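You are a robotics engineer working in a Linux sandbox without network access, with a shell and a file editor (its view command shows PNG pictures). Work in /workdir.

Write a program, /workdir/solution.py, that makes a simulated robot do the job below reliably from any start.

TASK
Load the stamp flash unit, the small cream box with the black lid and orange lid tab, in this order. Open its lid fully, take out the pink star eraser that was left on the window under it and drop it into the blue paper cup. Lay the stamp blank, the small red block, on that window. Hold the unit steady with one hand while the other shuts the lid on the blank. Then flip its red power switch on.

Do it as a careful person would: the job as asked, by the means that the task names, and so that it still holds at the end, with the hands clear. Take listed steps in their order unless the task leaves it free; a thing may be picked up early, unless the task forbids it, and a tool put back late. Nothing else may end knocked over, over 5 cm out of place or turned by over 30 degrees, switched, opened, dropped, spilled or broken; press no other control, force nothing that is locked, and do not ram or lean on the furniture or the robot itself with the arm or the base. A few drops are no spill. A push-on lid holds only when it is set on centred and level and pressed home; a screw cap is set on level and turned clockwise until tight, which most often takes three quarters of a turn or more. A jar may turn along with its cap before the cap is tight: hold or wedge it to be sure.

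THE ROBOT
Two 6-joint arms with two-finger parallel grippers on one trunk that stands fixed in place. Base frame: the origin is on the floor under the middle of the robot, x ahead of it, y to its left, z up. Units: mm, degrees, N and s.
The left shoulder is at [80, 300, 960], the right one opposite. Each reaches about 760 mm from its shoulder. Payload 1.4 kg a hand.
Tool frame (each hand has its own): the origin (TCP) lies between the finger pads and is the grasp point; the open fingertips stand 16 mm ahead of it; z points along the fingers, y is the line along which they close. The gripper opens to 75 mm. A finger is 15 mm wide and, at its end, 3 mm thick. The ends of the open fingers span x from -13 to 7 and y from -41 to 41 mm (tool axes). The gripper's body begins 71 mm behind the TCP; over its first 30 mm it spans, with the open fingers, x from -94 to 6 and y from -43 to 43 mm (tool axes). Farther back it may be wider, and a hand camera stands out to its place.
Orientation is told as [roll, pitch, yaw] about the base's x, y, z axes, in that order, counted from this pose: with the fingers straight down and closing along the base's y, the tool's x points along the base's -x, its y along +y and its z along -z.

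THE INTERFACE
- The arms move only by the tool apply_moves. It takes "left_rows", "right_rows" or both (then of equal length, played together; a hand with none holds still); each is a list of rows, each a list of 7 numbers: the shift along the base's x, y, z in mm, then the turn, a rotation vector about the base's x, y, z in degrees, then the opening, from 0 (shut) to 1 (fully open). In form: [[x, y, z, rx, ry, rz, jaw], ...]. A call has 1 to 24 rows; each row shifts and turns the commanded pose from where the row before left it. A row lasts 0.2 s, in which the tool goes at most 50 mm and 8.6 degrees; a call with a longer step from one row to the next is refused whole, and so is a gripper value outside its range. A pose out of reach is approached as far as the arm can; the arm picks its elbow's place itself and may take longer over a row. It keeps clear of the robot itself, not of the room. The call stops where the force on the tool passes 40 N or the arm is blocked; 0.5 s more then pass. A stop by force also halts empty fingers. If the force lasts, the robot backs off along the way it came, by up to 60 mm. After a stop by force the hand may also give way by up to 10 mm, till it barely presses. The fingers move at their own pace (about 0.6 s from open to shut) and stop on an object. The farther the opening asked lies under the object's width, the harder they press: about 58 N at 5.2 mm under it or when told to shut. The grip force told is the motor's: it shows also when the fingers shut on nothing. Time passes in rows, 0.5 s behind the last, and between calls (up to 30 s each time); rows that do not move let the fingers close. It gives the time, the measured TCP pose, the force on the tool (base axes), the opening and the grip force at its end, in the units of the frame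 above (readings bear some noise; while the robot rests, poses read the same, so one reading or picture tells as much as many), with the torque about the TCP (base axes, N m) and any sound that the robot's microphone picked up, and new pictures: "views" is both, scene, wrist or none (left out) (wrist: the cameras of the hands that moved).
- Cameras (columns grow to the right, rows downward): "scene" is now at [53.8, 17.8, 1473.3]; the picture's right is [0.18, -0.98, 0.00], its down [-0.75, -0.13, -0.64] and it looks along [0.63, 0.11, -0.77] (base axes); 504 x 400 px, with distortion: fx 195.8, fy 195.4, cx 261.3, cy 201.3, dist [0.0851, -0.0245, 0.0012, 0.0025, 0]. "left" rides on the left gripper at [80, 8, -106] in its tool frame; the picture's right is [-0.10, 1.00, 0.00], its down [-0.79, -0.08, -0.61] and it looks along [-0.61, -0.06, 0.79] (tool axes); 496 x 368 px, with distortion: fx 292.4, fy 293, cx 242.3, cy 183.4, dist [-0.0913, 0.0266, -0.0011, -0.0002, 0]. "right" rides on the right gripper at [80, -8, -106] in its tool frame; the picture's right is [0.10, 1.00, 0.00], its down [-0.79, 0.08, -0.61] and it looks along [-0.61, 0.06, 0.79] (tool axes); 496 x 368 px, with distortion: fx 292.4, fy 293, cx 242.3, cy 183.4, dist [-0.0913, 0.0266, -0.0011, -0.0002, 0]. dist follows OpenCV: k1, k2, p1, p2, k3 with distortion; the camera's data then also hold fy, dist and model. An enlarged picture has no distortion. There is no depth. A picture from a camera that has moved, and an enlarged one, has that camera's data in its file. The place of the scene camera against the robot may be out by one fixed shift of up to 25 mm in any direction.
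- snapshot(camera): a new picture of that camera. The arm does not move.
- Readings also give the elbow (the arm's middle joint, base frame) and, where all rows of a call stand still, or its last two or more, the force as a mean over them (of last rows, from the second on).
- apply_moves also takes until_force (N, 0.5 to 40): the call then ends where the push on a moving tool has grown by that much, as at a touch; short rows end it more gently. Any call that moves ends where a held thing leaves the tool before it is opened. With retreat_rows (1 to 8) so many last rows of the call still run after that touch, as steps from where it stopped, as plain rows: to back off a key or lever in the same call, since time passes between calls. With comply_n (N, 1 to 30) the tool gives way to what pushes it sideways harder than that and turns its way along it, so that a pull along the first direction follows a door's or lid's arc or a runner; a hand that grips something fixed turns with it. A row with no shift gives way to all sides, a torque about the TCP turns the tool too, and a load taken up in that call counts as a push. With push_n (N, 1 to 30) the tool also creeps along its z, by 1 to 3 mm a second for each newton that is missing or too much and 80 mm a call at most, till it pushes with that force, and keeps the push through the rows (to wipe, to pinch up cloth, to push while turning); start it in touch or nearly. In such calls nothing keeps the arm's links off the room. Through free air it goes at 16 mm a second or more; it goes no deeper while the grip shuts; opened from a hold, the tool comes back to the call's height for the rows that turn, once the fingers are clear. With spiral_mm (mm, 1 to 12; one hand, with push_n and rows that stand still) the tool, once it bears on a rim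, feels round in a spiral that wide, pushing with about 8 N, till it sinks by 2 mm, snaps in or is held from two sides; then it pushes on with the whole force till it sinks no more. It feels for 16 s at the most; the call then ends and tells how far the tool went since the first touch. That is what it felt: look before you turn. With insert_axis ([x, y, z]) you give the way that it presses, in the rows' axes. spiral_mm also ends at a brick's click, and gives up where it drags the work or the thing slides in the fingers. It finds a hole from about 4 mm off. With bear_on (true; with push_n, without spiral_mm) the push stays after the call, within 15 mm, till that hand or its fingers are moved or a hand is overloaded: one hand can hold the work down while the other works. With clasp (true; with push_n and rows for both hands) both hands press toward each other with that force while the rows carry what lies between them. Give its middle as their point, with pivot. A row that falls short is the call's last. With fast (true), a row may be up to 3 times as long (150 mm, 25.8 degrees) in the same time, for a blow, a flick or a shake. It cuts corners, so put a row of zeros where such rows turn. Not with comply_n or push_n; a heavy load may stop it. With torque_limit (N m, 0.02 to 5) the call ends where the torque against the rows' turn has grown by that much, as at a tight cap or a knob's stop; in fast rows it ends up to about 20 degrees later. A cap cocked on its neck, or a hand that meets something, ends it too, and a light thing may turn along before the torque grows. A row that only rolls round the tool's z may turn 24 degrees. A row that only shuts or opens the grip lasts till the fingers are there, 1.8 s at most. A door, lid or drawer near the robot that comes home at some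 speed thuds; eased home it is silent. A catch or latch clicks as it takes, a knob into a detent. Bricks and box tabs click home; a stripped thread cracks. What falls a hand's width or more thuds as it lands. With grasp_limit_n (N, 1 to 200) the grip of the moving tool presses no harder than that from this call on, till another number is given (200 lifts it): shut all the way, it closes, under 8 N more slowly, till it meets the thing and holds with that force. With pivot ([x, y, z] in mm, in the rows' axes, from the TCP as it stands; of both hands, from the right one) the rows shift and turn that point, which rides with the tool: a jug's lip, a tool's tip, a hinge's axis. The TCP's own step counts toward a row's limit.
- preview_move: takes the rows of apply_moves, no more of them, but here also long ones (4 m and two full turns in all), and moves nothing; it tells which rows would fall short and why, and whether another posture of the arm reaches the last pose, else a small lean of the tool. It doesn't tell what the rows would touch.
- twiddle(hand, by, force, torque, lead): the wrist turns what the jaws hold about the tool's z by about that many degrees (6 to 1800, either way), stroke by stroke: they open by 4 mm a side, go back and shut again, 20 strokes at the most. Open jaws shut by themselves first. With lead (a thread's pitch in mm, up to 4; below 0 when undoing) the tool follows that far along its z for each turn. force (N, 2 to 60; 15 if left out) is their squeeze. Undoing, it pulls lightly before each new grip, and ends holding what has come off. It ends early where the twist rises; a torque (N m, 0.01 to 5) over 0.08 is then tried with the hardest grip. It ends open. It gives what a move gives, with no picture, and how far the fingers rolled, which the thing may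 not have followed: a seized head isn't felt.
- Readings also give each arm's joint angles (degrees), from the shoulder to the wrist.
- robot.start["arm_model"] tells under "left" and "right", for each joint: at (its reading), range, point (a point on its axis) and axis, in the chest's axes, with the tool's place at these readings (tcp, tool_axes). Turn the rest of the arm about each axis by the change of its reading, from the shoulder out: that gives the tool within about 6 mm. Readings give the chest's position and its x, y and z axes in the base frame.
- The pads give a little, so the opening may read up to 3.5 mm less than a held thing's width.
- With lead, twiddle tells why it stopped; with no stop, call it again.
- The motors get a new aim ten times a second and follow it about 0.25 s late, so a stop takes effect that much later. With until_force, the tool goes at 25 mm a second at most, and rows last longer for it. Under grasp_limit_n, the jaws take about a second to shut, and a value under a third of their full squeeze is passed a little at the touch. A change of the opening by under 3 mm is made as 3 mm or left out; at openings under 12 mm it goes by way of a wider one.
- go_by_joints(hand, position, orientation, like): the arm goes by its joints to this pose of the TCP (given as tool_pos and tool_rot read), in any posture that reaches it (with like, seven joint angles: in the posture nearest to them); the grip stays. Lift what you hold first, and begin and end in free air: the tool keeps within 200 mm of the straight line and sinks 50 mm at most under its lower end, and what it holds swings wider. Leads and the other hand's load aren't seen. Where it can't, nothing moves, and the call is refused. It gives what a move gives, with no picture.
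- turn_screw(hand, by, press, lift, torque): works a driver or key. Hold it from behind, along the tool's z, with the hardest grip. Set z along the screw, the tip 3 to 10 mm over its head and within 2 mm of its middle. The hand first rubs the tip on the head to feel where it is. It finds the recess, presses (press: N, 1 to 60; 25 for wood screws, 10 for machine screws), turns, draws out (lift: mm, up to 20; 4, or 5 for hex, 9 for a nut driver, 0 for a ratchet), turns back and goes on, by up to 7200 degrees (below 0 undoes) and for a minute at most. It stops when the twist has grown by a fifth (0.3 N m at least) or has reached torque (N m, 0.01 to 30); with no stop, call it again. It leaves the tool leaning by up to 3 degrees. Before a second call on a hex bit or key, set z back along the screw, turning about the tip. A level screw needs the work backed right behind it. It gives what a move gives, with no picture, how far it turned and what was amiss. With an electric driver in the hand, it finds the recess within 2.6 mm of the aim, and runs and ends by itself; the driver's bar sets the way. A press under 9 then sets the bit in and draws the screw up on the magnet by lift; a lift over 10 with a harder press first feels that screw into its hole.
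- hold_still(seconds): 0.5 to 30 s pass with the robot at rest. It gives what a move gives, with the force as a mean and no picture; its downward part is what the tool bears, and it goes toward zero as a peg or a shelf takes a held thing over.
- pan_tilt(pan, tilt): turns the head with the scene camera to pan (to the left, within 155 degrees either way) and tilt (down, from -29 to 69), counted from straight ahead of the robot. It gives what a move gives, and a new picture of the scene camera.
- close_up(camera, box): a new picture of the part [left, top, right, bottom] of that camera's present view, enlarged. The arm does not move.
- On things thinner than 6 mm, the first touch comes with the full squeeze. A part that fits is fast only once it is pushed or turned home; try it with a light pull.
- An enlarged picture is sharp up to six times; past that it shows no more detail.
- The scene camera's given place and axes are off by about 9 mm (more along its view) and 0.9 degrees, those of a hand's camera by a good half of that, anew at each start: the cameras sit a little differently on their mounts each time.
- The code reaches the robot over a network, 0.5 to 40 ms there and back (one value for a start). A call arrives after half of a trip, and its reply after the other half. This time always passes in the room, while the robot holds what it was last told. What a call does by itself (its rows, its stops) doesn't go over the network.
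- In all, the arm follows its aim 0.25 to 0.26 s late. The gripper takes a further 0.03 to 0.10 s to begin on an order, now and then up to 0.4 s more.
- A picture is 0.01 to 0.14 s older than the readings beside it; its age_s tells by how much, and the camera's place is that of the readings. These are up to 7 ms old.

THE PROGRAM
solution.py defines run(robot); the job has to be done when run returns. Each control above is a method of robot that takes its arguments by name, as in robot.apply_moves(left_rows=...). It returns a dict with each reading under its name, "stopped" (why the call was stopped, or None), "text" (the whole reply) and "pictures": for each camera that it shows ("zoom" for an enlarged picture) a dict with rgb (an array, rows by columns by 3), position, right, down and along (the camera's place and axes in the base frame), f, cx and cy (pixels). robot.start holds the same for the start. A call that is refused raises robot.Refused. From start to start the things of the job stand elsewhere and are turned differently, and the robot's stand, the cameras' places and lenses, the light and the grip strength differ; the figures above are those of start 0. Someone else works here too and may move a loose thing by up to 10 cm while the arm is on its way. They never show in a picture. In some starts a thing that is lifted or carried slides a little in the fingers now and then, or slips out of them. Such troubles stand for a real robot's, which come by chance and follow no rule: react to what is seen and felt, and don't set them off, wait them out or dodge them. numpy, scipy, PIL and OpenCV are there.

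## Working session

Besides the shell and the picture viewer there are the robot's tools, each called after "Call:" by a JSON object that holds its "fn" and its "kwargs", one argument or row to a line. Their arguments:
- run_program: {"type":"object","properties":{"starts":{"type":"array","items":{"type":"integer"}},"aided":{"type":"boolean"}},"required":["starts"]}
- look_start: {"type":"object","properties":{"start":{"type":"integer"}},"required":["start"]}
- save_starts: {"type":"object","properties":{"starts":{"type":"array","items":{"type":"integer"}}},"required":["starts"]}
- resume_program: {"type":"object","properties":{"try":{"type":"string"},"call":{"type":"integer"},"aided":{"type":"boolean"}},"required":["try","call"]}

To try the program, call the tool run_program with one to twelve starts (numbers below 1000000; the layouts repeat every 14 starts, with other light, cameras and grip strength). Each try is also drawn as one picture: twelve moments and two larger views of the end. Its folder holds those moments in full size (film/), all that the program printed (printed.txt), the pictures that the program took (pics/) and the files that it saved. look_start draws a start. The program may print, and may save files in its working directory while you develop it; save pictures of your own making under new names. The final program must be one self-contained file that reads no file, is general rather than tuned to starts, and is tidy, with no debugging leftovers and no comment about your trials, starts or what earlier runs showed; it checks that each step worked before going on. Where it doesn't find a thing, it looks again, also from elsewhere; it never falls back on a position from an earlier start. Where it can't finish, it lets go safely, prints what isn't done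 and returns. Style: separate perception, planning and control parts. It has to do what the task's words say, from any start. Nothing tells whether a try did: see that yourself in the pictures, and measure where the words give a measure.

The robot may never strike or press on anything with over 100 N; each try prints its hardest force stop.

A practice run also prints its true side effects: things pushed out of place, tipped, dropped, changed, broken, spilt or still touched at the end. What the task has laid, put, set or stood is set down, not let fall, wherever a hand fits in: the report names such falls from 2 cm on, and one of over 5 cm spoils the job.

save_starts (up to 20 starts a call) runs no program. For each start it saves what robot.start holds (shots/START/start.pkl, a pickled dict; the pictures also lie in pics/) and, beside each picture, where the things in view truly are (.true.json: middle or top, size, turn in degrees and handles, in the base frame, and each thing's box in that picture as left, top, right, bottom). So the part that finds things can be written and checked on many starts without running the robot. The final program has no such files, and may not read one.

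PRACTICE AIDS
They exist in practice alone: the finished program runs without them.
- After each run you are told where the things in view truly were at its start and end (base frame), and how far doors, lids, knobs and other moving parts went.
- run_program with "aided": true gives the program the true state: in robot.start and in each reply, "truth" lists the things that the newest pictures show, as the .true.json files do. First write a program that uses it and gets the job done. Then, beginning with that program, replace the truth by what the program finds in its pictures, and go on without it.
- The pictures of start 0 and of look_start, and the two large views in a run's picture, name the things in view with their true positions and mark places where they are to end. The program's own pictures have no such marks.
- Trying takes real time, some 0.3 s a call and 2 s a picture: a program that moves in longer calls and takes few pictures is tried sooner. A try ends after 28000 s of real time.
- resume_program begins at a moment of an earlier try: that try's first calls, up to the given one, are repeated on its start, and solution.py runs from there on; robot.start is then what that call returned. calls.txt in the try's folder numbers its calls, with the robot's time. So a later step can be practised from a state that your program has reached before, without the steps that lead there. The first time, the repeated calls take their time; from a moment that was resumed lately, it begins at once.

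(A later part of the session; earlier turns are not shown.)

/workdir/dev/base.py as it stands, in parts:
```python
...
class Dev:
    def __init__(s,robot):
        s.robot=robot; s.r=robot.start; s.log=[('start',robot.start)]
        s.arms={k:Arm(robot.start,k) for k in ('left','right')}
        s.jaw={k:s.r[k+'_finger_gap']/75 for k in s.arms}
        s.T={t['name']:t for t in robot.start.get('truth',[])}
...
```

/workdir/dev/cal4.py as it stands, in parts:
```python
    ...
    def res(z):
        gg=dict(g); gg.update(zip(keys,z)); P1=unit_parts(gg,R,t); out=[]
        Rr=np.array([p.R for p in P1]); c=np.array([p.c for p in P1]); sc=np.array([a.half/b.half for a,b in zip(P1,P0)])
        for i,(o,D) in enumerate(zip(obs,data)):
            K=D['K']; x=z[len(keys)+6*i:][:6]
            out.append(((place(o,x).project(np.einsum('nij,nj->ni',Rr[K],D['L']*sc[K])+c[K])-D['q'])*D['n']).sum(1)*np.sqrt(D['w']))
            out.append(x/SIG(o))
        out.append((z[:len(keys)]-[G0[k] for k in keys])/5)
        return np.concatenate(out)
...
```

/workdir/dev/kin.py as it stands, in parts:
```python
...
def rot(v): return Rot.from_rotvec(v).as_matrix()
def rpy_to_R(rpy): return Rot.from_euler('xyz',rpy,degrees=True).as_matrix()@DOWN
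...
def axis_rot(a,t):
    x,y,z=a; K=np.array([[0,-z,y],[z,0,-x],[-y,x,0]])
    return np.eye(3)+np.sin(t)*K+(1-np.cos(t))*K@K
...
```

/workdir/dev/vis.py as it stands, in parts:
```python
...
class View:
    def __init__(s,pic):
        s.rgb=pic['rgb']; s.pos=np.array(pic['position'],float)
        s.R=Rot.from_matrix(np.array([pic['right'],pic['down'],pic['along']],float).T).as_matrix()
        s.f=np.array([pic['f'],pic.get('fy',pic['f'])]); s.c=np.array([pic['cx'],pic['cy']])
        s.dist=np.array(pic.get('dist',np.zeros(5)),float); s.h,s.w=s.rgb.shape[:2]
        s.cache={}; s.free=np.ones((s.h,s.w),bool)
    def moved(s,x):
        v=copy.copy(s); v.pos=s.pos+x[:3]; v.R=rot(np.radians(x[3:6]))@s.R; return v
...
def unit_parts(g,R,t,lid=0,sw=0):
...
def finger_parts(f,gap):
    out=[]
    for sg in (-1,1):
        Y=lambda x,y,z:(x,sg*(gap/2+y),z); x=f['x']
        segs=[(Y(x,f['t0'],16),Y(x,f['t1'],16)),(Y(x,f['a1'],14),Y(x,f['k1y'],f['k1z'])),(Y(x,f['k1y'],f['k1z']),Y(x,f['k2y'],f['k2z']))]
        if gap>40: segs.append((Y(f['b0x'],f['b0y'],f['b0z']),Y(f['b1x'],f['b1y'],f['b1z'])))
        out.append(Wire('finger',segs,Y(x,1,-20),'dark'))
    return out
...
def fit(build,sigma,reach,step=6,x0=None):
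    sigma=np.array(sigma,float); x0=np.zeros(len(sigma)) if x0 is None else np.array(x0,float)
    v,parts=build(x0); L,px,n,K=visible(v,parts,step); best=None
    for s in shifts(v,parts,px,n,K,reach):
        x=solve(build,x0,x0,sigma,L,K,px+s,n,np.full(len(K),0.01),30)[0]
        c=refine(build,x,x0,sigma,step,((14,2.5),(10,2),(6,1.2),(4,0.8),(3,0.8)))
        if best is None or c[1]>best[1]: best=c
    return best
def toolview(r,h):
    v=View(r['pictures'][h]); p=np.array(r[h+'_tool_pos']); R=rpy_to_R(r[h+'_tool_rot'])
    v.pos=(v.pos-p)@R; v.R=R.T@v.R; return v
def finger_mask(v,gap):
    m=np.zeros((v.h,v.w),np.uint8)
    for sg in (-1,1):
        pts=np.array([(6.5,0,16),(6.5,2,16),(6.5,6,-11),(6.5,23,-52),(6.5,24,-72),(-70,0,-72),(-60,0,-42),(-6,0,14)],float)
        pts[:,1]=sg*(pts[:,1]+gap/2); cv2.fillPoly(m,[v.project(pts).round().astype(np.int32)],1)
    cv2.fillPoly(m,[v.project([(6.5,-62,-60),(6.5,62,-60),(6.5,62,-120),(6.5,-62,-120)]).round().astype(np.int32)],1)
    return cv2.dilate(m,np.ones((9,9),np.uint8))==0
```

Call:
{"fn": "run_program", "kwargs": {
  "starts": [0,7],
  "aided": true
}}

```text
start 0: the program ran to its end; ended at 52 s after 34 calls; force stops 0; side effects: none; picture: runs/005_start0/film.png
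truly, at the start (base frame, mm): flash unit lid middle [683.0, 113.0, 991.0], turned to -0.0 degrees (shut 0.0, open 100.0); treat cup middle [503.0, -138.0, 915.0], turned -123.0 degrees; stamp blank middle [491.0, 156.0, 891.0], turned -154.0 degrees; stamp flash unit middle [670.0, 100.0, 931.0], turned -45.0 degrees; stamp flash unit power switch middle [547.0, 76.0, 916.0], turned to -0.0 degrees (shut 0.0, open 48.0); bunting flag middle [525.0, -270.0, 880.0], its own corners [[460.0, -215.0, 880.0], [460.0, -325.0, 880.0], [590.0, -325.0, 880.0], [590.0, -215.0, 880.0]], 100% lying open; sign pouch middle [524.0, 544.0, 882.0], turned -93.0 degrees; heat bench ribbon spool drawer middle [631.0, -198.0, 759.0], slid to 0.0 (shut 0.0, open 315.0); mini notebook drawer middle [631.0, 468.0, 759.0], slid to 0.0 (shut 0.0, open 315.0); presser foot middle [710.0, -176.0, 995.0], slid to 30.0 (shut 0.0, open 30.0); tacker handwheel middle [700.0, -473.0, 1085.0], turned to 0.0 degrees (shut 0.0, open 360.0); thread reel middle [700.0, -340.0, 1154.0], turned -90.0 degrees; stamp flash unit flash button middle [674.0, 5.0, 964.0], slid to -0.0 (shut 0.0, open 3.0); laminator middle [760.0, 540.0, 960.0], turned -90.0 degrees
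truly, at the end (base frame, mm): flash unit lid middle [683.0, 113.0, 991.0], turned to -0.0 degrees (shut 0.0, open 100.0); star eraser middle [670.0, 102.0, 967.0], turned -90.0 degrees; treat cup middle [503.0, -138.0, 915.0], turned -123.0 degrees; stamp blank middle [491.0, 156.0, 891.0], turned -154.0 degrees; flash window top [672.0, 102.0, 960.0], turned -45.0 degrees; stamp flash unit middle [670.0, 100.0, 931.0], turned -45.0 degrees; stamp flash unit power switch middle [547.0, 76.0, 916.0], turned to -0.0 degrees (shut 0.0, open 48.0); bunting flag middle [525.0, -270.0, 880.0], its own corners [[460.0, -215.0, 880.0], [460.0, -325.0, 880.0], [590.0, -325.0, 880.0], [590.0, -215.0, 880.0]], 100% lying open; bar tack machine sew button middle [632.0, -340.0, 934.0], slid to -0.0 (shut 0.0, open 3.0); bar tack machine power switch middle [637.0, -420.0, 984.0], turned to -0.0 degrees (shut 0.0, open 48.0); thread reel middle [700.0, -340.0, 1154.0], turned -90.0 degrees; tacker needle bar middle [700.0, -205.0, 1026.0], slid to -0.0 (shut 0.0, open 40.0); presser foot middle [710.0, -176.0, 995.0], slid to 30.0 (shut 0.0, open 30.0); tacker handwheel middle [700.0, -473.0, 1085.0], turned to 0.0 degrees (shut 0.0, open 360.0); sign pouch middle [524.0, 544.0, 882.0], turned -93.0 degrees; sign pouch middle [520.0, 550.0, 881.0], turned -91.0 degrees
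truly, parts that move: flash unit lid turns from 0 (shut) to 100 (open) degrees: -0 at the start, -0 to -0 on the way, -0 at the end; stamp flash unit power switch turns from 0 (shut) to 48 (open) degrees: -0 at the start, -0 to -0 on the way, -0 at the end; heat bench ribbon spool drawer slides from 0 (shut) to 315 (open) mm: 0 at the start, 0 to 0 on the way, 0 at the end; mini notebook drawer slides from 0 (shut) to 315 (open) mm: 0 at the start, 0 to 0 on the way, 0 at the end; presser foot slides from 0 (shut) to 30 (open) mm: 30 at the start, 30 to 30 on the way, 30 at the end; tacker handwheel turns from 0 (shut) to 360 (open) degrees: 0 at the start, 0 to 0 on the way, 0 at the end; stamp flash unit flash button slides from 0 (shut) to 3 (open) mm: -0 at the start, -0 to -0 on the way, -0 at the end; tacker needle bar slides from 0 (shut) to 40 (open) mm: -0 at the start, -0 to -0 on the way, -0 at the end
3 up left t=2.7 p=[395.2 302.6 968.7] err [-1.1 -0.3 -6.6] [-0.  1.  0.] F=[-0.3, -0.1, -3.3] gap=75.0  
4 ready left t=4.7 p=[ 421.7  301.2 1106.3] err [1.7 1.2 6.3] [ 0.6 -0.9  0.4] F=[2.7, 0.2, 4.0] gap=75.0  
5 up right t=6.2 p=[ 397.4 -298.8  968.4] err [-1.5  0.  -6. ] [-0.   0.9  0. ] F=[-2.1, -0.7, -1.4] gap=75.0  
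6 ready right t=8.1 p=[ 421.2 -299.7 1104.9] err [1.2 0.3 4.9] [ 0.  -0.1  0.2] F=[1.4, 1.1, 0.2] gap=75.0  
7 look left t=10.1 p=[ 527.2  171.9 1048.1] err [-1.4  1.2  3.1] [-0.5 -0.3 -0.3] F=[-8.2, 2.5, -4.6] gap=75.0  
16 look left t=24.1 p=[ 530.4  180.2 1006.3] err [ 1.8 -4.7 -3.7] [ 0.4  0.6 -0.4] F=[8.0, -1.8, 1.8] gap=75.0  
18 look left t=26.0 p=[ 540.   214.6 1034.5] err [-2.7  1.5  4.5] [-0.1 -1.2  0.3] F=[-8.5, 1.3, -4.6] gap=75.0  
20 ready left t=28.7 p=[ 425.3  298.6 1099. ] err [ 5.3 -1.4 -1. ] [-0.   0.1  0.3] F=[5.8, -1.2, 4.0] gap=75.0  
21 look right t=31.6 p=[ 513.8  -29.8 1033.9] err [-0.6 -2.5  3.9] [ 0.6 -0.9 -0.8] F=[-8.7, -6.9, -5.9] gap=75.0  
30 look right t=45.6 p=[509.3   5.  988.5] err [ 1.9 -3.1 -1.5] [-0.1  0.1 -0.4] F=[6.5, 3.0, 3.0] gap=75.0  
32 look right t=48.0 p=[ 545.9  -46.1 1060.4] err [-3.9  2.4 10.4] [ 0.7 -1.2  0.7] F=[-6.0, -3.2, -2.7] gap=75.0  
34 ready right t=51.7 p=[ 425.3 -299.1 1096. ] err [ 5.3  0.9 -4. ] [-0.4  0.8  0.2] F=[4.6, 0.9, 4.6] gap=75.0

start 7: the program crashed; ended at 1 s after 3 calls; force stops 0; side effects: none; picture: runs/005_start7/film.png
truly, at the start (base frame, mm): flash unit lid middle [683.0, -37.0, 991.0], turned to -0.0 degrees (shut 0.0, open 100.0); treat cup middle [564.0, -260.0, 915.0], turned 105.0 degrees; stamp blank middle [598.0, 137.0, 891.0], turned -36.0 degrees; stamp flash unit middle [670.0, -50.0, 931.0], turned -45.0 degrees; stamp flash unit power switch middle [547.0, -74.0, 916.0], turned to -0.0 degrees (shut 0.0, open 48.0); sign pouch middle [524.0, 394.0, 882.0], turned -93.0 degrees; sign pouch middle [520.0, 400.0, 881.0], turned -91.0 degrees; bunting flag middle [525.0, -420.0, 880.0], its own corners [[460.0, -365.0, 880.0], [460.0, -475.0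, 880.0], [590.0, -475.0, 880.0], [590.0, -365.0, 880.0]], 100% lying open; mini notebook drawer middle [631.0, 318.0, 759.0], slid to 0.0 (shut 0.0, open 315.0); heat bench ribbon spool drawer middle [631.0, -348.0, 759.0], slid to 0.0 (shut 0.0, open 315.0); stamp flash unit flash button middle [674.0, -145.0, 964.0], slid to -0.0 (shut 0.0, open 3.0); presser foot middle [710.0, -326.0, 995.0], slid to 30.0 (shut 0.0, open 30.0); bar tack machine power switch middle [637.0, -570.0, 984.0], turned to -0.0 degrees (shut 0.0, open 48.0); laminator middle [760.0, 390.0, 960.0], turned -90.0 degrees; thread reel middle [700.0, -490.0, 1154.0], turned -90.0 degrees
truly, at the end (base frame, mm): flash unit lid middle [683.0, -37.0, 991.0], turned to -0.0 degrees (shut 0.0, open 100.0); treat cup middle [564.0, -260.0, 915.0], turned 105.0 degrees; stamp blank middle [598.0, 137.0, 891.0], turned -36.0 degrees; stamp flash unit middle [670.0, -50.0, 931.0], turned -45.0 degrees; stamp flash unit power switch middle [547.0, -74.0, 916.0], turned to -0.0 degrees (shut 0.0, open 48.0); sign pouch middle [524.0, 394.0, 882.0], turned -93.0 degrees; sign pouch middle [520.0, 400.0, 881.0], turned -91.0 degrees; bunting flag middle [525.0, -420.0, 880.0], its own corners [[460.0, -365.0, 880.0], [460.0, -475.0, 880.0], [590.0, -475.0, 880.0], [590.0, -365.0, 880.0]], 100% lying open; mini notebook drawer middle [631.0, 318.0, 759.0], slid to 0.0 (shut 0.0, open 315.0); heat bench ribbon spool drawer middle [631.0, -348.0, 759.0], slid to 0.0 (shut 0.0, open 315.0); stamp flash unit flash button middle [674.0, -145.0, 964.0], slid to -0.0 (shut 0.0, open 3.0); presser foot middle [710.0, -326.0, 995.0], slid to 30.0 (shut 0.0, open 30.0); bar tack machine power switch middle [637.0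, -570.0, 984.0], turned to -0.0 degrees (shut 0.0, open 48.0); laminator middle [760.0, 390.0, 960.0], turned -90.0 degrees; thread reel middle [700.0, -490.0, 1154.0], turned -90.0 degrees
truly, parts that move: flash unit lid turns from 0 (shut) to 100 (open) degrees: -0 at the start, -0 to -0 on the way, -0 at the end; stamp flash unit power switch turns from 0 (shut) to 48 (open) degrees: -0 at the start, -0 to -0 on the way, -0 at the end; mini notebook drawer slides from 0 (shut) to 315 (open) mm: 0 at the start, 0 to 0 on the way, 0 at the end; heat bench ribbon spool drawer slides from 0 (shut) to 315 (open) mm: 0 at the start, 0 to 0 on the way, 0 at the end; stamp flash unit flash button slides from 0 (shut) to 3 (open) mm: -0 at the start, -0 to -0 on the way, -0 at the end; presser foot slides from 0 (shut) to 30 (open) mm: 30 at the start, 30 to 30 on the way, 30 at the end; bar tack machine power switch turns from 0 (shut) to 48 (open) degrees: -0 at the start, -0 to -0 on the way, -0 at the end
Traceback (most recent call last):
  File "solution.py", line 106, in run
    try: experiment(d)
         ~~~~~~~~~~^^^
  File "solution.py", line 115, in experiment
    d.line(h,p+[0,0,90],tag='up')
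    ~~~~~~^^^^^^^^^^^^^^^^^^^^^^^
  File "solution.py", line 93, in line
    r=s.play(h,[[*((p-p0)/n),*(w/n),s.jaw[h]]]*n,tag,**kw); s.report(h,tag,p,R); return r
  File "solution.py", line 69, in play
    r=s.keep(tag,s.robot.apply_moves(**{h+'_rows':rows[i:i+24]},**k))
                 ~~~~~~~~~~~~~~~~~~~^^^^^^^^^^^^^^^^^^^^^^^^^^^^^^^^
Refused: 1.0013333333333332 is not a number from 0 to 1
```

```bash
cd /workdir/dev; sed -i "s#s.jaw={k:s.r\[k+'_finger_gap'\]/75 for k in s.arms}#s.jaw={k:min(1,s.r[k+'_finger_gap']/75) for k in s.arms}#" base.py
cat >> vis.py <<'EOF'
F=dict(t0=0.6,t1=1.9,a1=2.2,az=14,k1y=6.55,k1z=-10.5,k2y=23.6,k2z=-52,b0x=-8.4,b0z=11,b1x=-39.1,b1z=-22,x=6.5,b0y=-0.85,b1y=1.1)
G1={'bu': 100.0, 'bv': 90.0, 'bz0': 6.3, 'bz1': 80.0, 'br': 10.0, 'lu': 64.1, 'lv0': -44.3, 'lv1': 89.1, 'lz0': 103.6, 'lz1': 119.5, 'lr': 4.0, 'tu': 31.0, 'tv0': -75.1, 'tv1': -45.0, 'tz0': 109.6, 'tz1': 119.7, 'tr': 2.0, 'du0': -38.7, 'du1': 18.3, 'dz0': 32.8, 'dz1': 57.8, 'pu': 12.5, 'pz0': 17.3, 'pz1': 67.0, 'wu': 54.6, 'wv0': -34.9, 'wv1': 44.7, 'kr': 10.2, 'kz': 87.0, 'su': 6.7, 'sl': 26.9, 'sh': 3.4}
EOF
cat > cal5.py <<'EOF'
from vis import *
import pickle,time,sys
from PIL import Image
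from scipy.optimize import least_squares
np.set_printoptions(suppress=True,linewidth=200)
log=pickle.load(open(sys.argv[1]+'/log.pkl','rb'))
R=axis_rot((0,0,1),np.radians(-45)); t=np.array([x['centre'] for x in log[0][1]['truth'] if x['name']=='stamp flash unit'][0]); t[2]=880
def place(tv,p,Rt,x):
    Rt=rot(np.radians(x[3:]))@Rt; v=copy.copy(tv); v.pos=p+x[:3]+Rt@tv.pos; v.R=Rt@tv.R; return v
M={}
for i,(tag,r) in enumerate(log):
    for c,p in r.get('pictures',{}).items():
        if tag=='look':
            tv=toolview(r,c); tv.pos=np.array([80,8 if c=='left' else -8,-106.])
            if c not in M: M[c]=fit(lambda x:(tv.moved(x),finger_parts(F,75)),[4,4,4,.4,.4,.4],30)[0]
            tv=tv.moved(M[c]); tv.free=finger_mask(tv,75); P=np.array(r[c+'_tool_pos']); Rt=rpy_to_R(r[c+'_tool_rot'])
            parts=unit_parts(G1,R,t)
            x,sc,fr,D=fit(lambda x:(place(tv,P,Rt,x),parts),[10,10,10,4,4,4.],60)
            print(i,c,P,x.round(1),round(sc),round(fr,2),np.sqrt(np.diag(np.linalg.inv(D['H'])))[:3].round(1),np.array(r[c+'_joint angles'])[[0,1,3,4,5,6]],p['age_s'])
EOF
python3 cal5.py ../runs/005_start0
```

```text
7 left [ 527.2  171.9 1048.1] [-7.   1.9  4.1 -4.7 -0.6  1.4] 144 0.73 [0.9 1.2 1.1] [15.1 23.4 66.2 52.  89.3 -0.2] 0.042
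8 left [ 527.5  171.9 1048.1] [-7.   1.8  4.  -4.7 -0.6  1.3] 143 0.74 [0.9 1.2 1.1] [15.1 23.4 66.1 52.  89.3 -0.3] 0.036
9 left [ 527.5  171.9 1048.2] [-7.   1.8  4.  -4.7 -0.6  1.3] 143 0.75 [0.9 1.2 1.1] [15.1 23.5 66.1 52.  89.3 -0.3] 0.038
10 left [ 528.3  171.1 1068.7] [-7.5  1.6  3.9 -4.6 -0.7  1.4] 137 0.77 [1.  1.3 1.2] [15.2 25.2 58.9 57.2 89.3 -0.1] 0.039
11 left [ 529.6  170.3 1043. ] [-6.3  1.6  3.6 -4.7 -0.5  1.5] 139 0.74 [0.9 1.1 1.1] [15.2 24.8 65.1 52.5 89.4 -0.1] 0.018
12 left [ 509.8  169.2 1042. ] [-6.2  1.5  4.  -4.8 -0.4  1.4] 143 0.8 [0.9 1.2 1.3] [16.  19.9 72.1 50.4 89.5  0.5] 0.02
13 left [ 527.7  167.4 1048.7] [-7.2 -0.3  4.  -4.7 -0.5  1.1] 140 0.8 [0.9 1.1 1.1] [15.6 23.6 65.9 51.8 89.4  0.4] 0.022
14 left [ 530.1  187.9 1043.7] [-6.8 -0.3  4.3 -4.6 -0.6  1.2] 127 0.75 [0.9 1.4 1.1] [12.9 23.4 67.  51.6 88.2 -1.6] 0.013
15 left [ 528.   170.3 1047.8] [-7.   1.7  4.  -4.7 -0.6  1.3] 140 0.74 [0.9 1.2 1.1] [15.1 23.6 66.  51.8 88.9 -0.2] 0.015
16 left [ 530.4  180.2 1006.3] [-11.8   2.4   2.8  -5.   -1.8  -0.1] 110 0.49 [1.5 1.4 1.3] [14.4 13.3 95.2 22.2 90.3  0. ] 0.019
17 left [ 530.8  181.  1005.9] [-12.1   2.5   3.6  -4.9  -1.8  -0. ] 109 0.47 [1.5 1.3 1.3] [14.3 13.3 95.2 22.3 90.3  0. ] 0.023
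18 left [ 540.   214.6 1034.5] [-7.2  0.1  5.9 -4.7 -1.   0.3] 113 0.6 [1.1 1.5 1.1] [10.2 16.1 83.4 34.4 90.2  0.1] 0.028
19 left [ 540.2  214.6 1032.9] [-7.2 -0.4  5.3 -4.6 -0.9  0.6] 114 0.6 [1.1 1.5 1.1] [10.1 16.4 83.1 34.6 90.2  0.1] 0.032
21 right [ 513.8  -29.8 1033.9] [ 0.4 -8.1 -7.5 -2.1  2.3  0.8] 163 0.77 [1.1 1.5 1. ] [30.9 31.5 58.8 48.6 90.4  0.5] 0.025
22 right [ 513.9  -29.5 1034.2] [ 0.6 -7.9 -7.4 -2.1  2.3  0.7] 161 0.75 [1.1 1.6 1. ] [30.9 31.5 58.7 48.6 90.3  0.5] 0.029
23 right [ 514.   -29.4 1034.2] [ 0.5 -7.9 -7.4 -2.1  2.2  0.8] 162 0.75 [1.1 1.5 1. ] [30.9 31.5 58.7 48.6 90.3  0.5] 0.031
24 right [ 514.6  -29.2 1054.8] [ 0.9 -7.7 -7.4 -2.1  2.2  0.7] 171 0.85 [1.  1.5 1.1] [30.8 33.3 51.1 54.1 90.2  0.4] 0.022
25 right [ 515.5  -28.4 1023.9] [ 0.5 -7.8 -7.9 -2.2  2.3  0.7] 170 0.74 [1.1 1.5 1. ] [30.9 33.2 57.7 49.3 90.3  0.4] 0.014
26 right [ 496.2  -28.5 1025.2] [ 0.9 -8.4 -7.5 -2.3  2.3  0.9] 192 0.78 [1.  1.3 1.1] [32.1 28.3 65.1 46.7 90.8  0.8] 0.04
27 right [ 512.5  -26.8 1033.8] [-0.5 -5.6 -7.4 -2.2  2.2  1. ] 179 0.81 [1.  1.3 1. ] [31.3 31.3 59.2 48.1 90.6  0.4] 0.041
28 right [ 515.7   -9.6 1035. ] [ 1.1 -8.3 -7.5 -2.2  2.2  0.8] 181 0.84 [0.9 1.1 0.9] [32.8 34.9 53.2 50.4 91.3  1.3] 0.043
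29 right [ 514.5  -26.2 1026. ] [-0.6 -5.9 -8.  -2.2  2.3  1. ] 162 0.75 [1.  1.6 1. ] [31.2 33.  57.7 49.2 90.6  0.4] 0.035
30 right [509.3   5.  988.5] [  0.4  -9.3 -10.6  -2.4   1.9   0.4] 180 0.75 [1.  1.1 0.7] [34.2 30.  73.5 31.6 89.9 -0.1] 0.029
31 right [509.2   5.1 988.4] [  0.6  -9.2 -10.2  -2.4   1.8   0.4] 180 0.74 [1.  1.  0.7] [34.2 30.1 73.5 31.5 89.9 -0.1] 0.043
32 right [ 545.9  -46.1 1060.4] [-0.7 -4.8 -8.2 -2.   2.2  1.1] 197 0.87 [0.9 1.  1. ] [27.5 33.1 52.9 47.6 89.7 -0.2] 0.013
33 right [ 546.   -46.3 1060.4] [-0.7 -4.5 -8.6 -2.1  2.2  1.1] 197 0.88 [0.9 0.9 1. ] [27.5 33.1 52.9 47.6 89.7 -0.2] 0.017
```

```bash
mkdir -p /workdir/src; cd /workdir/src; cat > a_geometry.py <<'EOF'
"""Loads the stamp flash unit: lid up, eraser into the cup, blank onto the window, lid down, power on.

The scene camera finds the things on the bench. Each hand finds out where it truly is by fitting a model
of the unit to its own camera's picture. Lengths are in mm, angles in degrees.
"""
import copy
import itertools

import cv2
import numpy as np
from scipy.ndimage import map_coordinates
from scipy.spatial.transform import Rotation

# ======================================================================================================
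# Geometry
# ======================================================================================================

X, Y, Z = np.eye(3)
FINGERS_DOWN = np.diag([-1.0, 1.0, -1.0])
SIDES = {"left": 1, "right": -1}


class Trouble(Exception):
    """A step did not work out."""


def norm(v):
    return np.linalg.norm(v, axis=-1)


def direction(v):
    return v / np.maximum(norm(v), 1e-9)[..., None]


def turn(vector):
    """Rotation matrix of a rotation vector."""
    return cv2.Rodrigues(np.radians(np.asarray(vector, float)))[0]


def turn_between(start, end):
    """Rotation vector that takes one orientation into another."""
    return Rotation.from_matrix(end @ start.T).as_rotvec(degrees=True)


def heading(v):
    return np.degrees(np.arctan2(v[1], v[0]))


def wrap(angle, period=360.0):
    return (angle + period / 2) % period - period / 2


def pointing(azimuth, tilt):
    """Tool orientation with level jaws, the fingers raised from straight down by tilt towards azimuth."""
    return turn(Z * azimuth) @ turn(-Y * tilt) @ FINGERS_DOWN


class Pose:
    """A place p and an orientation R."""

    def __init__(self, p=(0, 0, 0), R=np.eye(3)):
        self.p, self.R = np.array(p, float), np.array(R, float)

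    def __matmul__(self, other):
        return Pose(self.p + self.R @ other.p, self.R @ other.R)

    def at(self, points):
        """Points of this frame, in the outer frame."""
        return np.asarray(points, float) @ self.R.T + self.p

    def local(self, points):
        """Points of the outer frame, in this frame."""
        return (np.asarray(points, float) - self.p) @ self.R

    def inverse(self):
        return Pose(-self.R.T @ self.p, self.R.T)

    def moved(self, shift, rotation=(0, 0, 0)):
        return Pose(self.p + shift, turn(rotation) @ self.R)

    def towards(self, other, share):
        return self.moved((other.p - self.p) * share, turn_between(self.R, other.R) * share)

    @property
    def yaw(self):
        return heading(self.R[:, 0])


EOF
cat > b_shapes.py <<'EOF'
# ======================================================================================================
# Shapes of the things. A part's shade names the picture channel in which it stands out.
# ======================================================================================================


class Box:
    """A box with rounded edges."""

    def __init__(self, name, frame, low, high, rounding=0.0, shade=None):
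        low, high = np.array(low, float), np.array(high, float)
        self.name, self.shade, self.rounding = name, shade, rounding
        self.pose, self.half = Pose(frame.at((low + high) / 2), frame.R), (high - low) / 2

    def outline(self, eye, step):
        """Points of the silhouette as seen from eye, with outward normals and tangents (own frame)."""
        core, found = np.maximum(self.half - self.rounding, 0), []
        for k, a, b in itertools.product(range(3), (-1, 1), (-1, 1)):
            i, j = (k + 1) % 3, (k + 2) % 3
            away = np.array([a * eye[i] - core[i], b * eye[j] - core[j]])
            if core[k] < 1.2 or norm(away) <= self.rounding:
                continue
            for side in (-1, 1):
                angle = np.arctan2(away[1], away[0]) + side * np.arccos(self.rounding / norm(away))
                if min(np.cos(angle), np.sin(angle)) < 0:
                    continue
                normal, corner = np.zeros(3), np.zeros(3)
                normal[[i, j]], corner[[i, j]] = (a * np.cos(angle), b * np.sin(angle)), (a * core[i], b * core[j])
                corner, along = corner + self.rounding * normal, np.eye(3)[k] * max(core[k] - 1, 1)
                found.append(along_edge(corner - along, corner + along, normal, step))
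        return found

    def hides(self, eye, points):
        start, ray = self.pose.local(eye), (points - eye) @ self.pose.R + 1e-9
        half = self.half - 0.3 * self.rounding - 0.05
        a, b = (-half - start) / ray, (half - start) / ray
        enter, leave = np.minimum(a, b).max(1), np.maximum(a, b).min(1)
        return (enter < leave) & (enter < 0.999) & (leave > 0)

    def distance(self, points):
        over = np.abs(self.pose.local(points)) - (self.half - self.rounding)
        return norm(np.maximum(over, 0)) + np.minimum(over.max(-1), 0) - self.rounding


class Cone(Box):
    """An upright cylinder or cut-off cone."""

    def __init__(self, name, frame, foot, height, radii, shade=None):
        half = np.array([max(radii), max(radii), 0])
        super().__init__(name, frame, foot - half, foot + half + Z * height, 0.0, shade)
        self.radii = radii

    def outline(self, eye, step):
        angles = np.linspace(0, 2 * np.pi, max(16, int(9 * self.half[0] / step)), endpoint=False)
        out = np.c_[np.cos(angles), np.sin(angles), 0 * angles]
        foot, top = out * self.radii[0] - Z * self.half[2], out * self.radii[1] + Z * self.half[2]
        wall = direction(np.cross(np.cross(Z, out), top - foot))
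        facing, found = ((eye - foot) * wall).sum(1) > 0, []
        for ring, cap_faces in ((foot, eye[2] < -self.half[2]), (top, eye[2] > self.half[2])):
            on = facing != cap_faces
            tangents = np.cross(Z, out[on])
            normals = direction(np.cross(tangents, ring[on] - eye))
            found.append((ring[on], normals * np.sign((normals * ring[on]).sum(1))[:, None], tangents))
        if self.half[2] > 10:
            for k in np.flatnonzero(facing != np.roll(facing, 1)):
                found.append(along_edge((foot[k] + foot[k - 1]) / 2, (top[k] + top[k - 1]) / 2, wall[k], step))
        return found

    def distance(self, points):
        own = self.pose.local(points)
        radius = np.interp(own[..., 2], [-self.half[2], self.half[2]], self.radii)
        over = np.stack([norm(own[..., :2]) - radius, np.abs(own[..., 2]) - self.half[2]], -1)
        return norm(np.maximum(over, 0)) + np.minimum(over.max(-1), 0)


class Finger:
    """The outline of one finger as the hand's own camera sees it (tool frame)."""

    name, shade, pose = "finger", "dark", Pose()
    OUTER = [(6.5, 0.6, 16), (6.5, 1.9, 16), (6.5, 2.2, 14), (6.5, 6.5, -10.5), (6.5, 23.6, -52)]
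    INNER = [(-8.4, -0.85, 11), (-39.1, 1.1, -22)]
    SHADOW = [(6.5, 0, 16), (6.5, 2, 16), (6.5, 6.5, -11), (6.5, 24, -52), (6.5, 24, -72), (-70, 0, -72),
              (-60, 0, -42), (-6, -1, 14)]

    def __init__(self, side, gap):
        self.place = lambda points: (np.array(points, float) + Y * gap / 2) * [1, side, 1]

    def outline(self, eye, step):
        outer, inside, found = self.place(self.OUTER), self.place((6.5, 1, -20)), []
        for a, b in (outer[0:2], outer[2:4], outer[3:5], self.place(self.INNER)):
            normal = direction(np.cross(b - a, a - eye))
            found.append(along_edge(a, b, -normal * np.sign(normal @ (inside - a)), step))
        return found

    def hides(self, eye, points):
        return np.zeros(len(points), bool)


def along_edge(a, b, normal, step):
    count = max(2, int(norm(b - a) / step))
    points = a + np.outer((np.arange(count) + 0.5) / count, b - a)
    return points, np.tile(normal, (count, 1)), np.tile(direction(b - a), (count, 1))


# The unit's frame: origin on the bench under its middle, x along the hinge, y to its back.
UNIT_TOP = 80.0
WINDOW = np.array([0.0, 4.0, UNIT_TOP])
HINGE = np.array([0.0, 85.0, 110.0])
SWITCH = np.array([-70.0, -90.0, 42.0])
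LID_OPEN = 100.0
SWITCH_OFF, SWITCH_ON = -24.0, 24.0
G = {'bu': 100.0, 'bv': 90.0, 'bz0': 6.3, 'bz1': 80.0, 'br': 10.0, 'lu': 64.1, 'lv0': -44.3, 'lv1': 89.1, 'lz0': 103.6, 'lz1': 119.5, 'lr': 4.0, 'tu': 31.0, 'tv0': -75.1, 'tv1': -45.0, 'tz0': 109.6, 'tz1': 119.7, 'tr': 2.0, 'du0': -38.7, 'du1': 18.3, 'dz0': 32.8, 'dz1': 57.8, 'pu': 12.5, 'pz0': 17.3, 'pz1': 67.0, 'wu': 54.6, 'wv0': -34.9, 'wv1': 44.7, 'kr': 10.2, 'kz': 87.0, 'su': 6.7, 'sl': 26.9, 'sh': 3.4, 'hu': 60, 'hv0': 70, 'hv1': 88}


def lid_frame(unit, angle):
    return unit @ Pose(HINGE, turn(-X * angle))


def lever_frame(unit, angle):
    return unit @ Pose(SWITCH, turn(-X * angle))


def unit_parts(unit, lid_angle, lever_angle, g=G):
    lid, lever = lid_frame(unit, lid_angle) @ Pose(-HINGE), lever_frame(unit, lever_angle)
    return [Box("body", unit, (-g['bu'], -g['bv'], g['bz0']), (g['bu'], g['bv'], g['bz1']), g['br'], "pale"),
            Box("lid", lid, (-g['lu'], g['lv0'], g['lz0']), (g['lu'], g['lv1'], g['lz1']), g['lr'], "dark"),
            Box("tab", lid, (-g['tu'], g['tv0'], g['tz0']), (g['tu'], g['tv1'], g['tz1']), g['tr'], "orange"),
            Box("display", unit, (g['du0'], -90.8, g['dz0']), (g['du1'], -90, g['dz1']), 0, "dark"),
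            Box("plate", unit, (-70 - g['pu'], -90.5, g['pz0']), (-70 + g['pu'], -90, g['pz1']), 0, "dark"),
            Box("window", unit, (-g['wu'], g['wv0'], 80), (g['wu'], g['wv1'], 80.3), 0, "dark"),
            Cone("button", unit, np.array([70, -64, 80]), g['kz'] - 80, (g['kr'], g['kr']), "orange"),
            Box("lever", lever, (-g['su'], -g['sl'], -g['sh']), (g['su'], -5, g['sh']), 2.0, "red"),
            Box("hinge", unit, (-g['hu'], g['hv0'], 80), (g['hu'], g['hv1'], 102), 1)]


EOF
cat > c_fitting.py <<'EOF'
# ======================================================================================================
# Perception: pictures, and fitting shapes to their edges
# ======================================================================================================


class View:
    """A picture with its camera. free marks the pixels that the robot's own hand leaves open."""

    def __init__(self, picture):
        axes = np.array([picture["right"], picture["down"], picture["along"]], float).T
        self.pose = Pose(picture["position"], Rotation.from_matrix(axes).as_matrix())
        self.rgb = np.asarray(picture["rgb"])
        self.size = np.array(self.rgb.shape[1::-1])
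        self.focal = np.array([picture["f"], picture.get("fy", picture["f"])], float)
        self.centre = np.array([picture["cx"], picture["cy"]], float)
        self.distortion = np.array(picture.get("dist", np.zeros(5)), float)
        self.free = np.ones(self.rgb.shape[:2], bool)
        self.channels = {}

    def seen_from(self, pose):
        view = copy.copy(self)
        view.pose = pose
        return view

    def project(self, points):
        own = self.pose.local(points)
        x, y = (np.clip(own[..., k] / np.maximum(own[..., 2], 1.0), -2, 2) for k in (0, 1))
        k1, k2, p1, p2, _ = self.distortion
        r2 = np.minimum(x * x + y * y, 2.5)
        gain = 1 + k1 * r2 + k2 * r2 * r2
        return np.stack([x * gain + 2 * p1 * x * y + p2 * (r2 + 2 * x * x),
                         y * gain + p1 * (r2 + 2 * y * y) + 2 * p2 * x * y], -1) * self.focal + self.centre

    def rays(self, pixels):
        pixels = (np.asarray(pixels, float) - self.centre) / self.focal
        flat = cv2.undistortPoints(pixels.reshape(-1, 1, 2), np.eye(3), self.distortion).reshape(-1, 2)
        return direction(np.c_[flat, np.ones(len(flat))] @ self.pose.R.T).reshape(pixels.shape[:-1] + (3,))

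    def on_level(self, pixels, height):
        """Where the pixels' rays meet the level plane at that height."""
        rays = self.rays(pixels)
        return self.pose.p + rays * ((height - self.pose.p[2]) / np.minimum(rays[..., 2:], -1e-3))

    def shows(self, pixels, border=3):
        inside = ((pixels >= border) & (pixels <= self.size - 1 - border)).all(-1)
        column, row = np.moveaxis(np.clip(np.round(pixels), 0, self.size - 1).astype(int), -1, 0)
        return inside & self.free[row, column]

    def channel(self, shade, blur):
        """Contrast of logarithms, so that its steps depend little on the light."""
        if (shade, blur) not in self.channels:
            logs = np.log(cv2.GaussianBlur(self.rgb.astype(np.float32), (0, 0), blur) + 25)
            self.channels[shade, blur] = logs @ np.array(SHADES[shade], np.float32)
        return self.channels[shade, blur]


SHADES = {"dark": (-1 / 3, -1 / 3, -1 / 3), "orange": (1, -0.5, -0.5), "red": (1, -1, 0), "pale": (-2, 0, 2),
          "blue": (-1, 0, 1), "pink": (0.4, -1, 0.6)}


class Outline:
    """Points on the visible silhouettes of some parts, with their pixels and outward picture normals."""

    def __init__(self, view, parts, step):
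        found = [(np.zeros((0, 3)), np.zeros(0, int), np.zeros((0, 2)), np.zeros((0, 2)))]
        for index, part in enumerate(parts):
            edges = part.outline(part.pose.local(view.pose.p), step) if part.shade else []
            if not edges:
                continue
            own, normals, tangents = (np.vstack(a) for a in zip(*edges))
            points = part.pose.at(own)
            pixels = view.project(points)
            across = direction(view.project(part.pose.at(own + tangents)) - pixels)[:, ::-1] * [-1, 1]
            across *= np.sign(((view.project(part.pose.at(own + normals)) - pixels) * across).sum(1))[:, None]
            keep = ((pixels > 3) & (pixels < view.size - 4)).all(1)
            for other in parts:
                if other is not part:
                    keep &= ~other.hides(view.pose.p, points)
            found.append((own[keep], np.full(keep.sum(), index), pixels[keep], across[keep]))
        self.own, self.part, self.pixels, self.normals = (np.concatenate(a) for a in zip(*found))
        self.shades = np.array([str(part.shade) for part in parts])[self.part]
        self.names = np.array([part.name for part in parts])[self.part]

    def reproject(self, view, parts):
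        axes, places = (np.array([getattr(part.pose, k) for part in parts])[self.part] for k in "Rp")
        return view.project(np.einsum("nij,nj->ni", axes, self.own) + places)

    def nearest_edges(self, view, reach, blur):
        """The pixel and the strength of the best edge across each point."""
        steps = np.arange(-reach - 1, reach + 1.01, 0.5)
        probes = self.pixels[:, None] + steps[:, None] * self.normals[:, None]
        profile = np.zeros(probes.shape[:2])
        for shade in np.unique(self.shades):
            on = self.shades == shade
            profile[on] = map_coordinates(view.channel(shade, blur), [probes[on, :, 1], probes[on, :, 0]],
                                          order=1, mode="nearest")
        drop, steps = (profile[:, :-4] - profile[:, 4:]) * max(blur, 1), steps[2:-2]
        drop = np.where((self.shades == "pale")[:, None], np.abs(drop), drop) * view.shows(probes[:, 2:-2], 0)
        best = np.clip((drop * (1 - 0.3 * (steps / reach) ** 2)).argmax(1), 1, len(steps) - 2)
        before, peak, after = (drop[np.arange(len(best)), best + k] for k in (-1, 0, 1))
        offset = steps[best] + 0.5 * np.clip(0.5 * (before - after) / np.minimum(before - 2 * peak + after, -1e-6), -1, 1)
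        return self.pixels + self.normals * offset[:, None], peak * (before > 0) * (after > 0)

    def likely_shifts(self, view, reach, count):
        """The shifts of the whole outline, within reach pixels, that lay it best on the picture's edges."""
        stride = max(1, reach // 20)
        blur, grid, pad = 1.5 * stride, np.arange(-reach, reach + 1, stride), reach + 2
        score, free = np.zeros((len(grid), len(grid))), np.pad(view.free, pad)
        for shade in np.unique(self.shades):
            on = self.shades == shade
            down, right = (np.pad(g, pad) * free * blur * 4 for g in np.gradient(view.channel(shade, blur)))
            for (column, row), (nx, ny) in zip(np.round(self.pixels[on]).astype(int) + pad, self.normals[on]):
                near = np.s_[row - reach:row + reach + 1:stride, column - reach:column + reach + 1:stride]
                drop, askew = -(right[near] * nx + down[near] * ny), np.abs(right[near] * ny - down[near] * nx)
                score += np.clip((0.7 * np.abs(drop) if shade == "pale" else drop) - askew, 0, 0.4)
        for _ in range(count):
            i, j = np.unravel_index(score.argmax(), score.shape)
            score[max(0, i - 4):i + 5, max(0, j - 4):j + 5] = 0
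            yield np.array([grid[j], grid[i]], float)


class Fit:
    """Fits parameters so that the parts' outlines lie on the picture's edges.

    model(x) gives the view and the parts for the parameters x, whose prior mean is zero. spread holds
    their prior standard deviations, or a square root of their covariance.
    """

    STAGES = ((14, 2.5), (10, 2.0), (6, 1.2), (4, 0.8), (3, 0.8))

    def __init__(self, model, spread, reach, step=5.0, guesses=3):
        self.root = np.diag(spread).astype(float) if np.ndim(spread) == 1 else spread
        self.model, self.step = (lambda z: model(self.root @ z)), step
        start = np.zeros(self.root.shape[1])
        self.x, self.covariance, self.score, self.matched = self.root @ start, self.root @ self.root.T, 0.0, {}
        view, parts = self.model(start)
        outline = Outline(view, parts, step)
        if len(outline.part) < 8:
            return
        self.refine(start, [stage for stage in self.STAGES if stage[0] <= reach])
        for shift in outline.likely_shifts(view, reach, guesses):
            weights = np.full(len(outline.part), 0.02)
            self.refine(self.solve(start, outline, outline.pixels + shift, weights, 30)[0],
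                        [stage for stage in self.STAGES if stage[0] <= reach])

    def solve(self, z, outline, targets, weights, slack):
        def misses(at):
            return ((outline.reproject(*self.model(at)) - targets) * outline.normals).sum(1)

        miss, change = misses(z), np.zeros(len(z))
        slopes = np.stack([(misses(z + d) - miss) / 0.01 for d in np.eye(len(z)) * 0.01], 1)
        for scale, power in ((3, 1), (1, 1), (1, 2), (1, 2), (1, 2), (1, 2)):
            trust = weights / (1 + ((miss + slopes @ change) / (slack * scale)) ** 2) ** power
            information = slopes.T @ (slopes * trust[:, None]) + np.eye(len(z))
            change = -np.linalg.solve(information, slopes.T @ (trust * miss) + z)
        return z + change, miss + slopes @ change, information

    def refine(self, z, stages):
        for reach, blur in stages:
            view, parts = self.model(z)
            outline = Outline(view, parts, self.step)
            if len(outline.part) < 8:
                return
            targets, strength = outline.nearest_edges(view, reach, blur)
            weights = np.clip(strength / 0.15, 0, 1) * (strength > 0.03) * np.where(outline.shades == "pale", 0.3, 1)
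            z, miss, information = self.solve(z, outline, targets, weights / 4, reach / 3)
        score = (weights * np.exp(-miss ** 2 / 2)).sum() - 0.25 * z @ z
        if score > self.score:
            self.x, self.score = self.root @ z, score
            self.covariance = self.root @ np.linalg.inv(information) @ self.root.T
            shown, good = view.shows(outline.pixels), (np.abs(miss) < 1.3) & (strength > 0.04)
            self.matched = {name: (good[on].sum(), on.sum()) for name in np.unique(outline.names)
                            for on in [shown & (outline.names == name)]}
            self.debug = (outline, targets, weights, miss)

    def share(self, *names):
        """The share of these parts' visible outline (of all, if none is named) that lies on edges."""
        counts = [self.matched.get(name, (0, 0)) for name in names or self.matched]
        return sum(c[0] for c in counts) / max(sum(c[1] for c in counts), 4)


EOF
cat > f_arm.py <<'EOF'
class Arm:
    """The kinematics of one arm."""

    JOINTS = [0, 1, 3, 4, 5, 6]

    def __init__(self, start, side):
        model = start["arm_model"][side]
        chest = Pose(start["chest position"], np.array(start["chest axes"], float).T)
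        self.home, self.limits = np.array(model["at"])[self.JOINTS], np.array(model["range"])[self.JOINTS]
        self.points = chest.at(np.array(model["point"])[self.JOINTS])
        self.axes = direction(np.array(model["axis"])[self.JOINTS] @ chest.R.T)
        self.tool = chest @ Pose(model["tcp"], Rotation.from_matrix(np.array(model["tool_axes"]).T).as_matrix())

    def chain(self, joints):
        """The tool's pose, and a point on each joint's axis with that axis."""
        R, p, points, axes = np.eye(3), np.zeros(3), [], []
        for point, axis, angle in zip(self.points, self.axes, joints - self.home):
            points.append(R @ point + p)
            axes.append(R @ axis)
            step = turn(axis * angle)
            R, p = R @ step, p + R @ (point - step @ point)
        return Pose(p, R) @ self.tool, np.array(points), np.array(axes)

    def forward(self, joints):
        return self.chain(joints)[0]

    def inverse(self, goal, seed):
        """Joint angles for the goal, near the seed, and by how much they miss it (mm)."""
        joints = np.array(seed, float)
        for _ in range(40):
            pose, points, axes = self.chain(joints)
            miss = np.r_[goal.p - pose.p, 200 * np.radians(turn_between(pose.R, goal.R))]
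            if norm(miss) < 0.1:
                break
            slopes = np.r_[np.cross(axes, pose.p - points).T, 200 * axes.T]
            step = np.degrees(np.linalg.solve(slopes.T @ slopes + 25 * np.eye(6), slopes.T @ miss))
            joints = joints + step * min(1, 20 / np.abs(step).max())
            joints[2] = max(joints[2], 19)
        return joints, norm(miss)


EOF
cd ../dev; python3 -c "
exec(open('../src/a_geometry.py').read()); exec(open('../src/f_arm.py').read())
import pickle
s=pickle.load(open('../shots/0/start.pkl','rb')); a=Arm(s,'left')
for j3 in (2,5,8,11,14,17,20,25,30,35):
    q=a.home.copy(); q[2]=j3; P=a.chain(q)[1]; print(j3,norm(P[3]-P[1]).round(1))
"
```

```text
2 513.5
5 514.7
8 515.5
11 516.0
14 516.2
17 516.0
20 515.4
25 513.7
30 511.0
35 507.4
```

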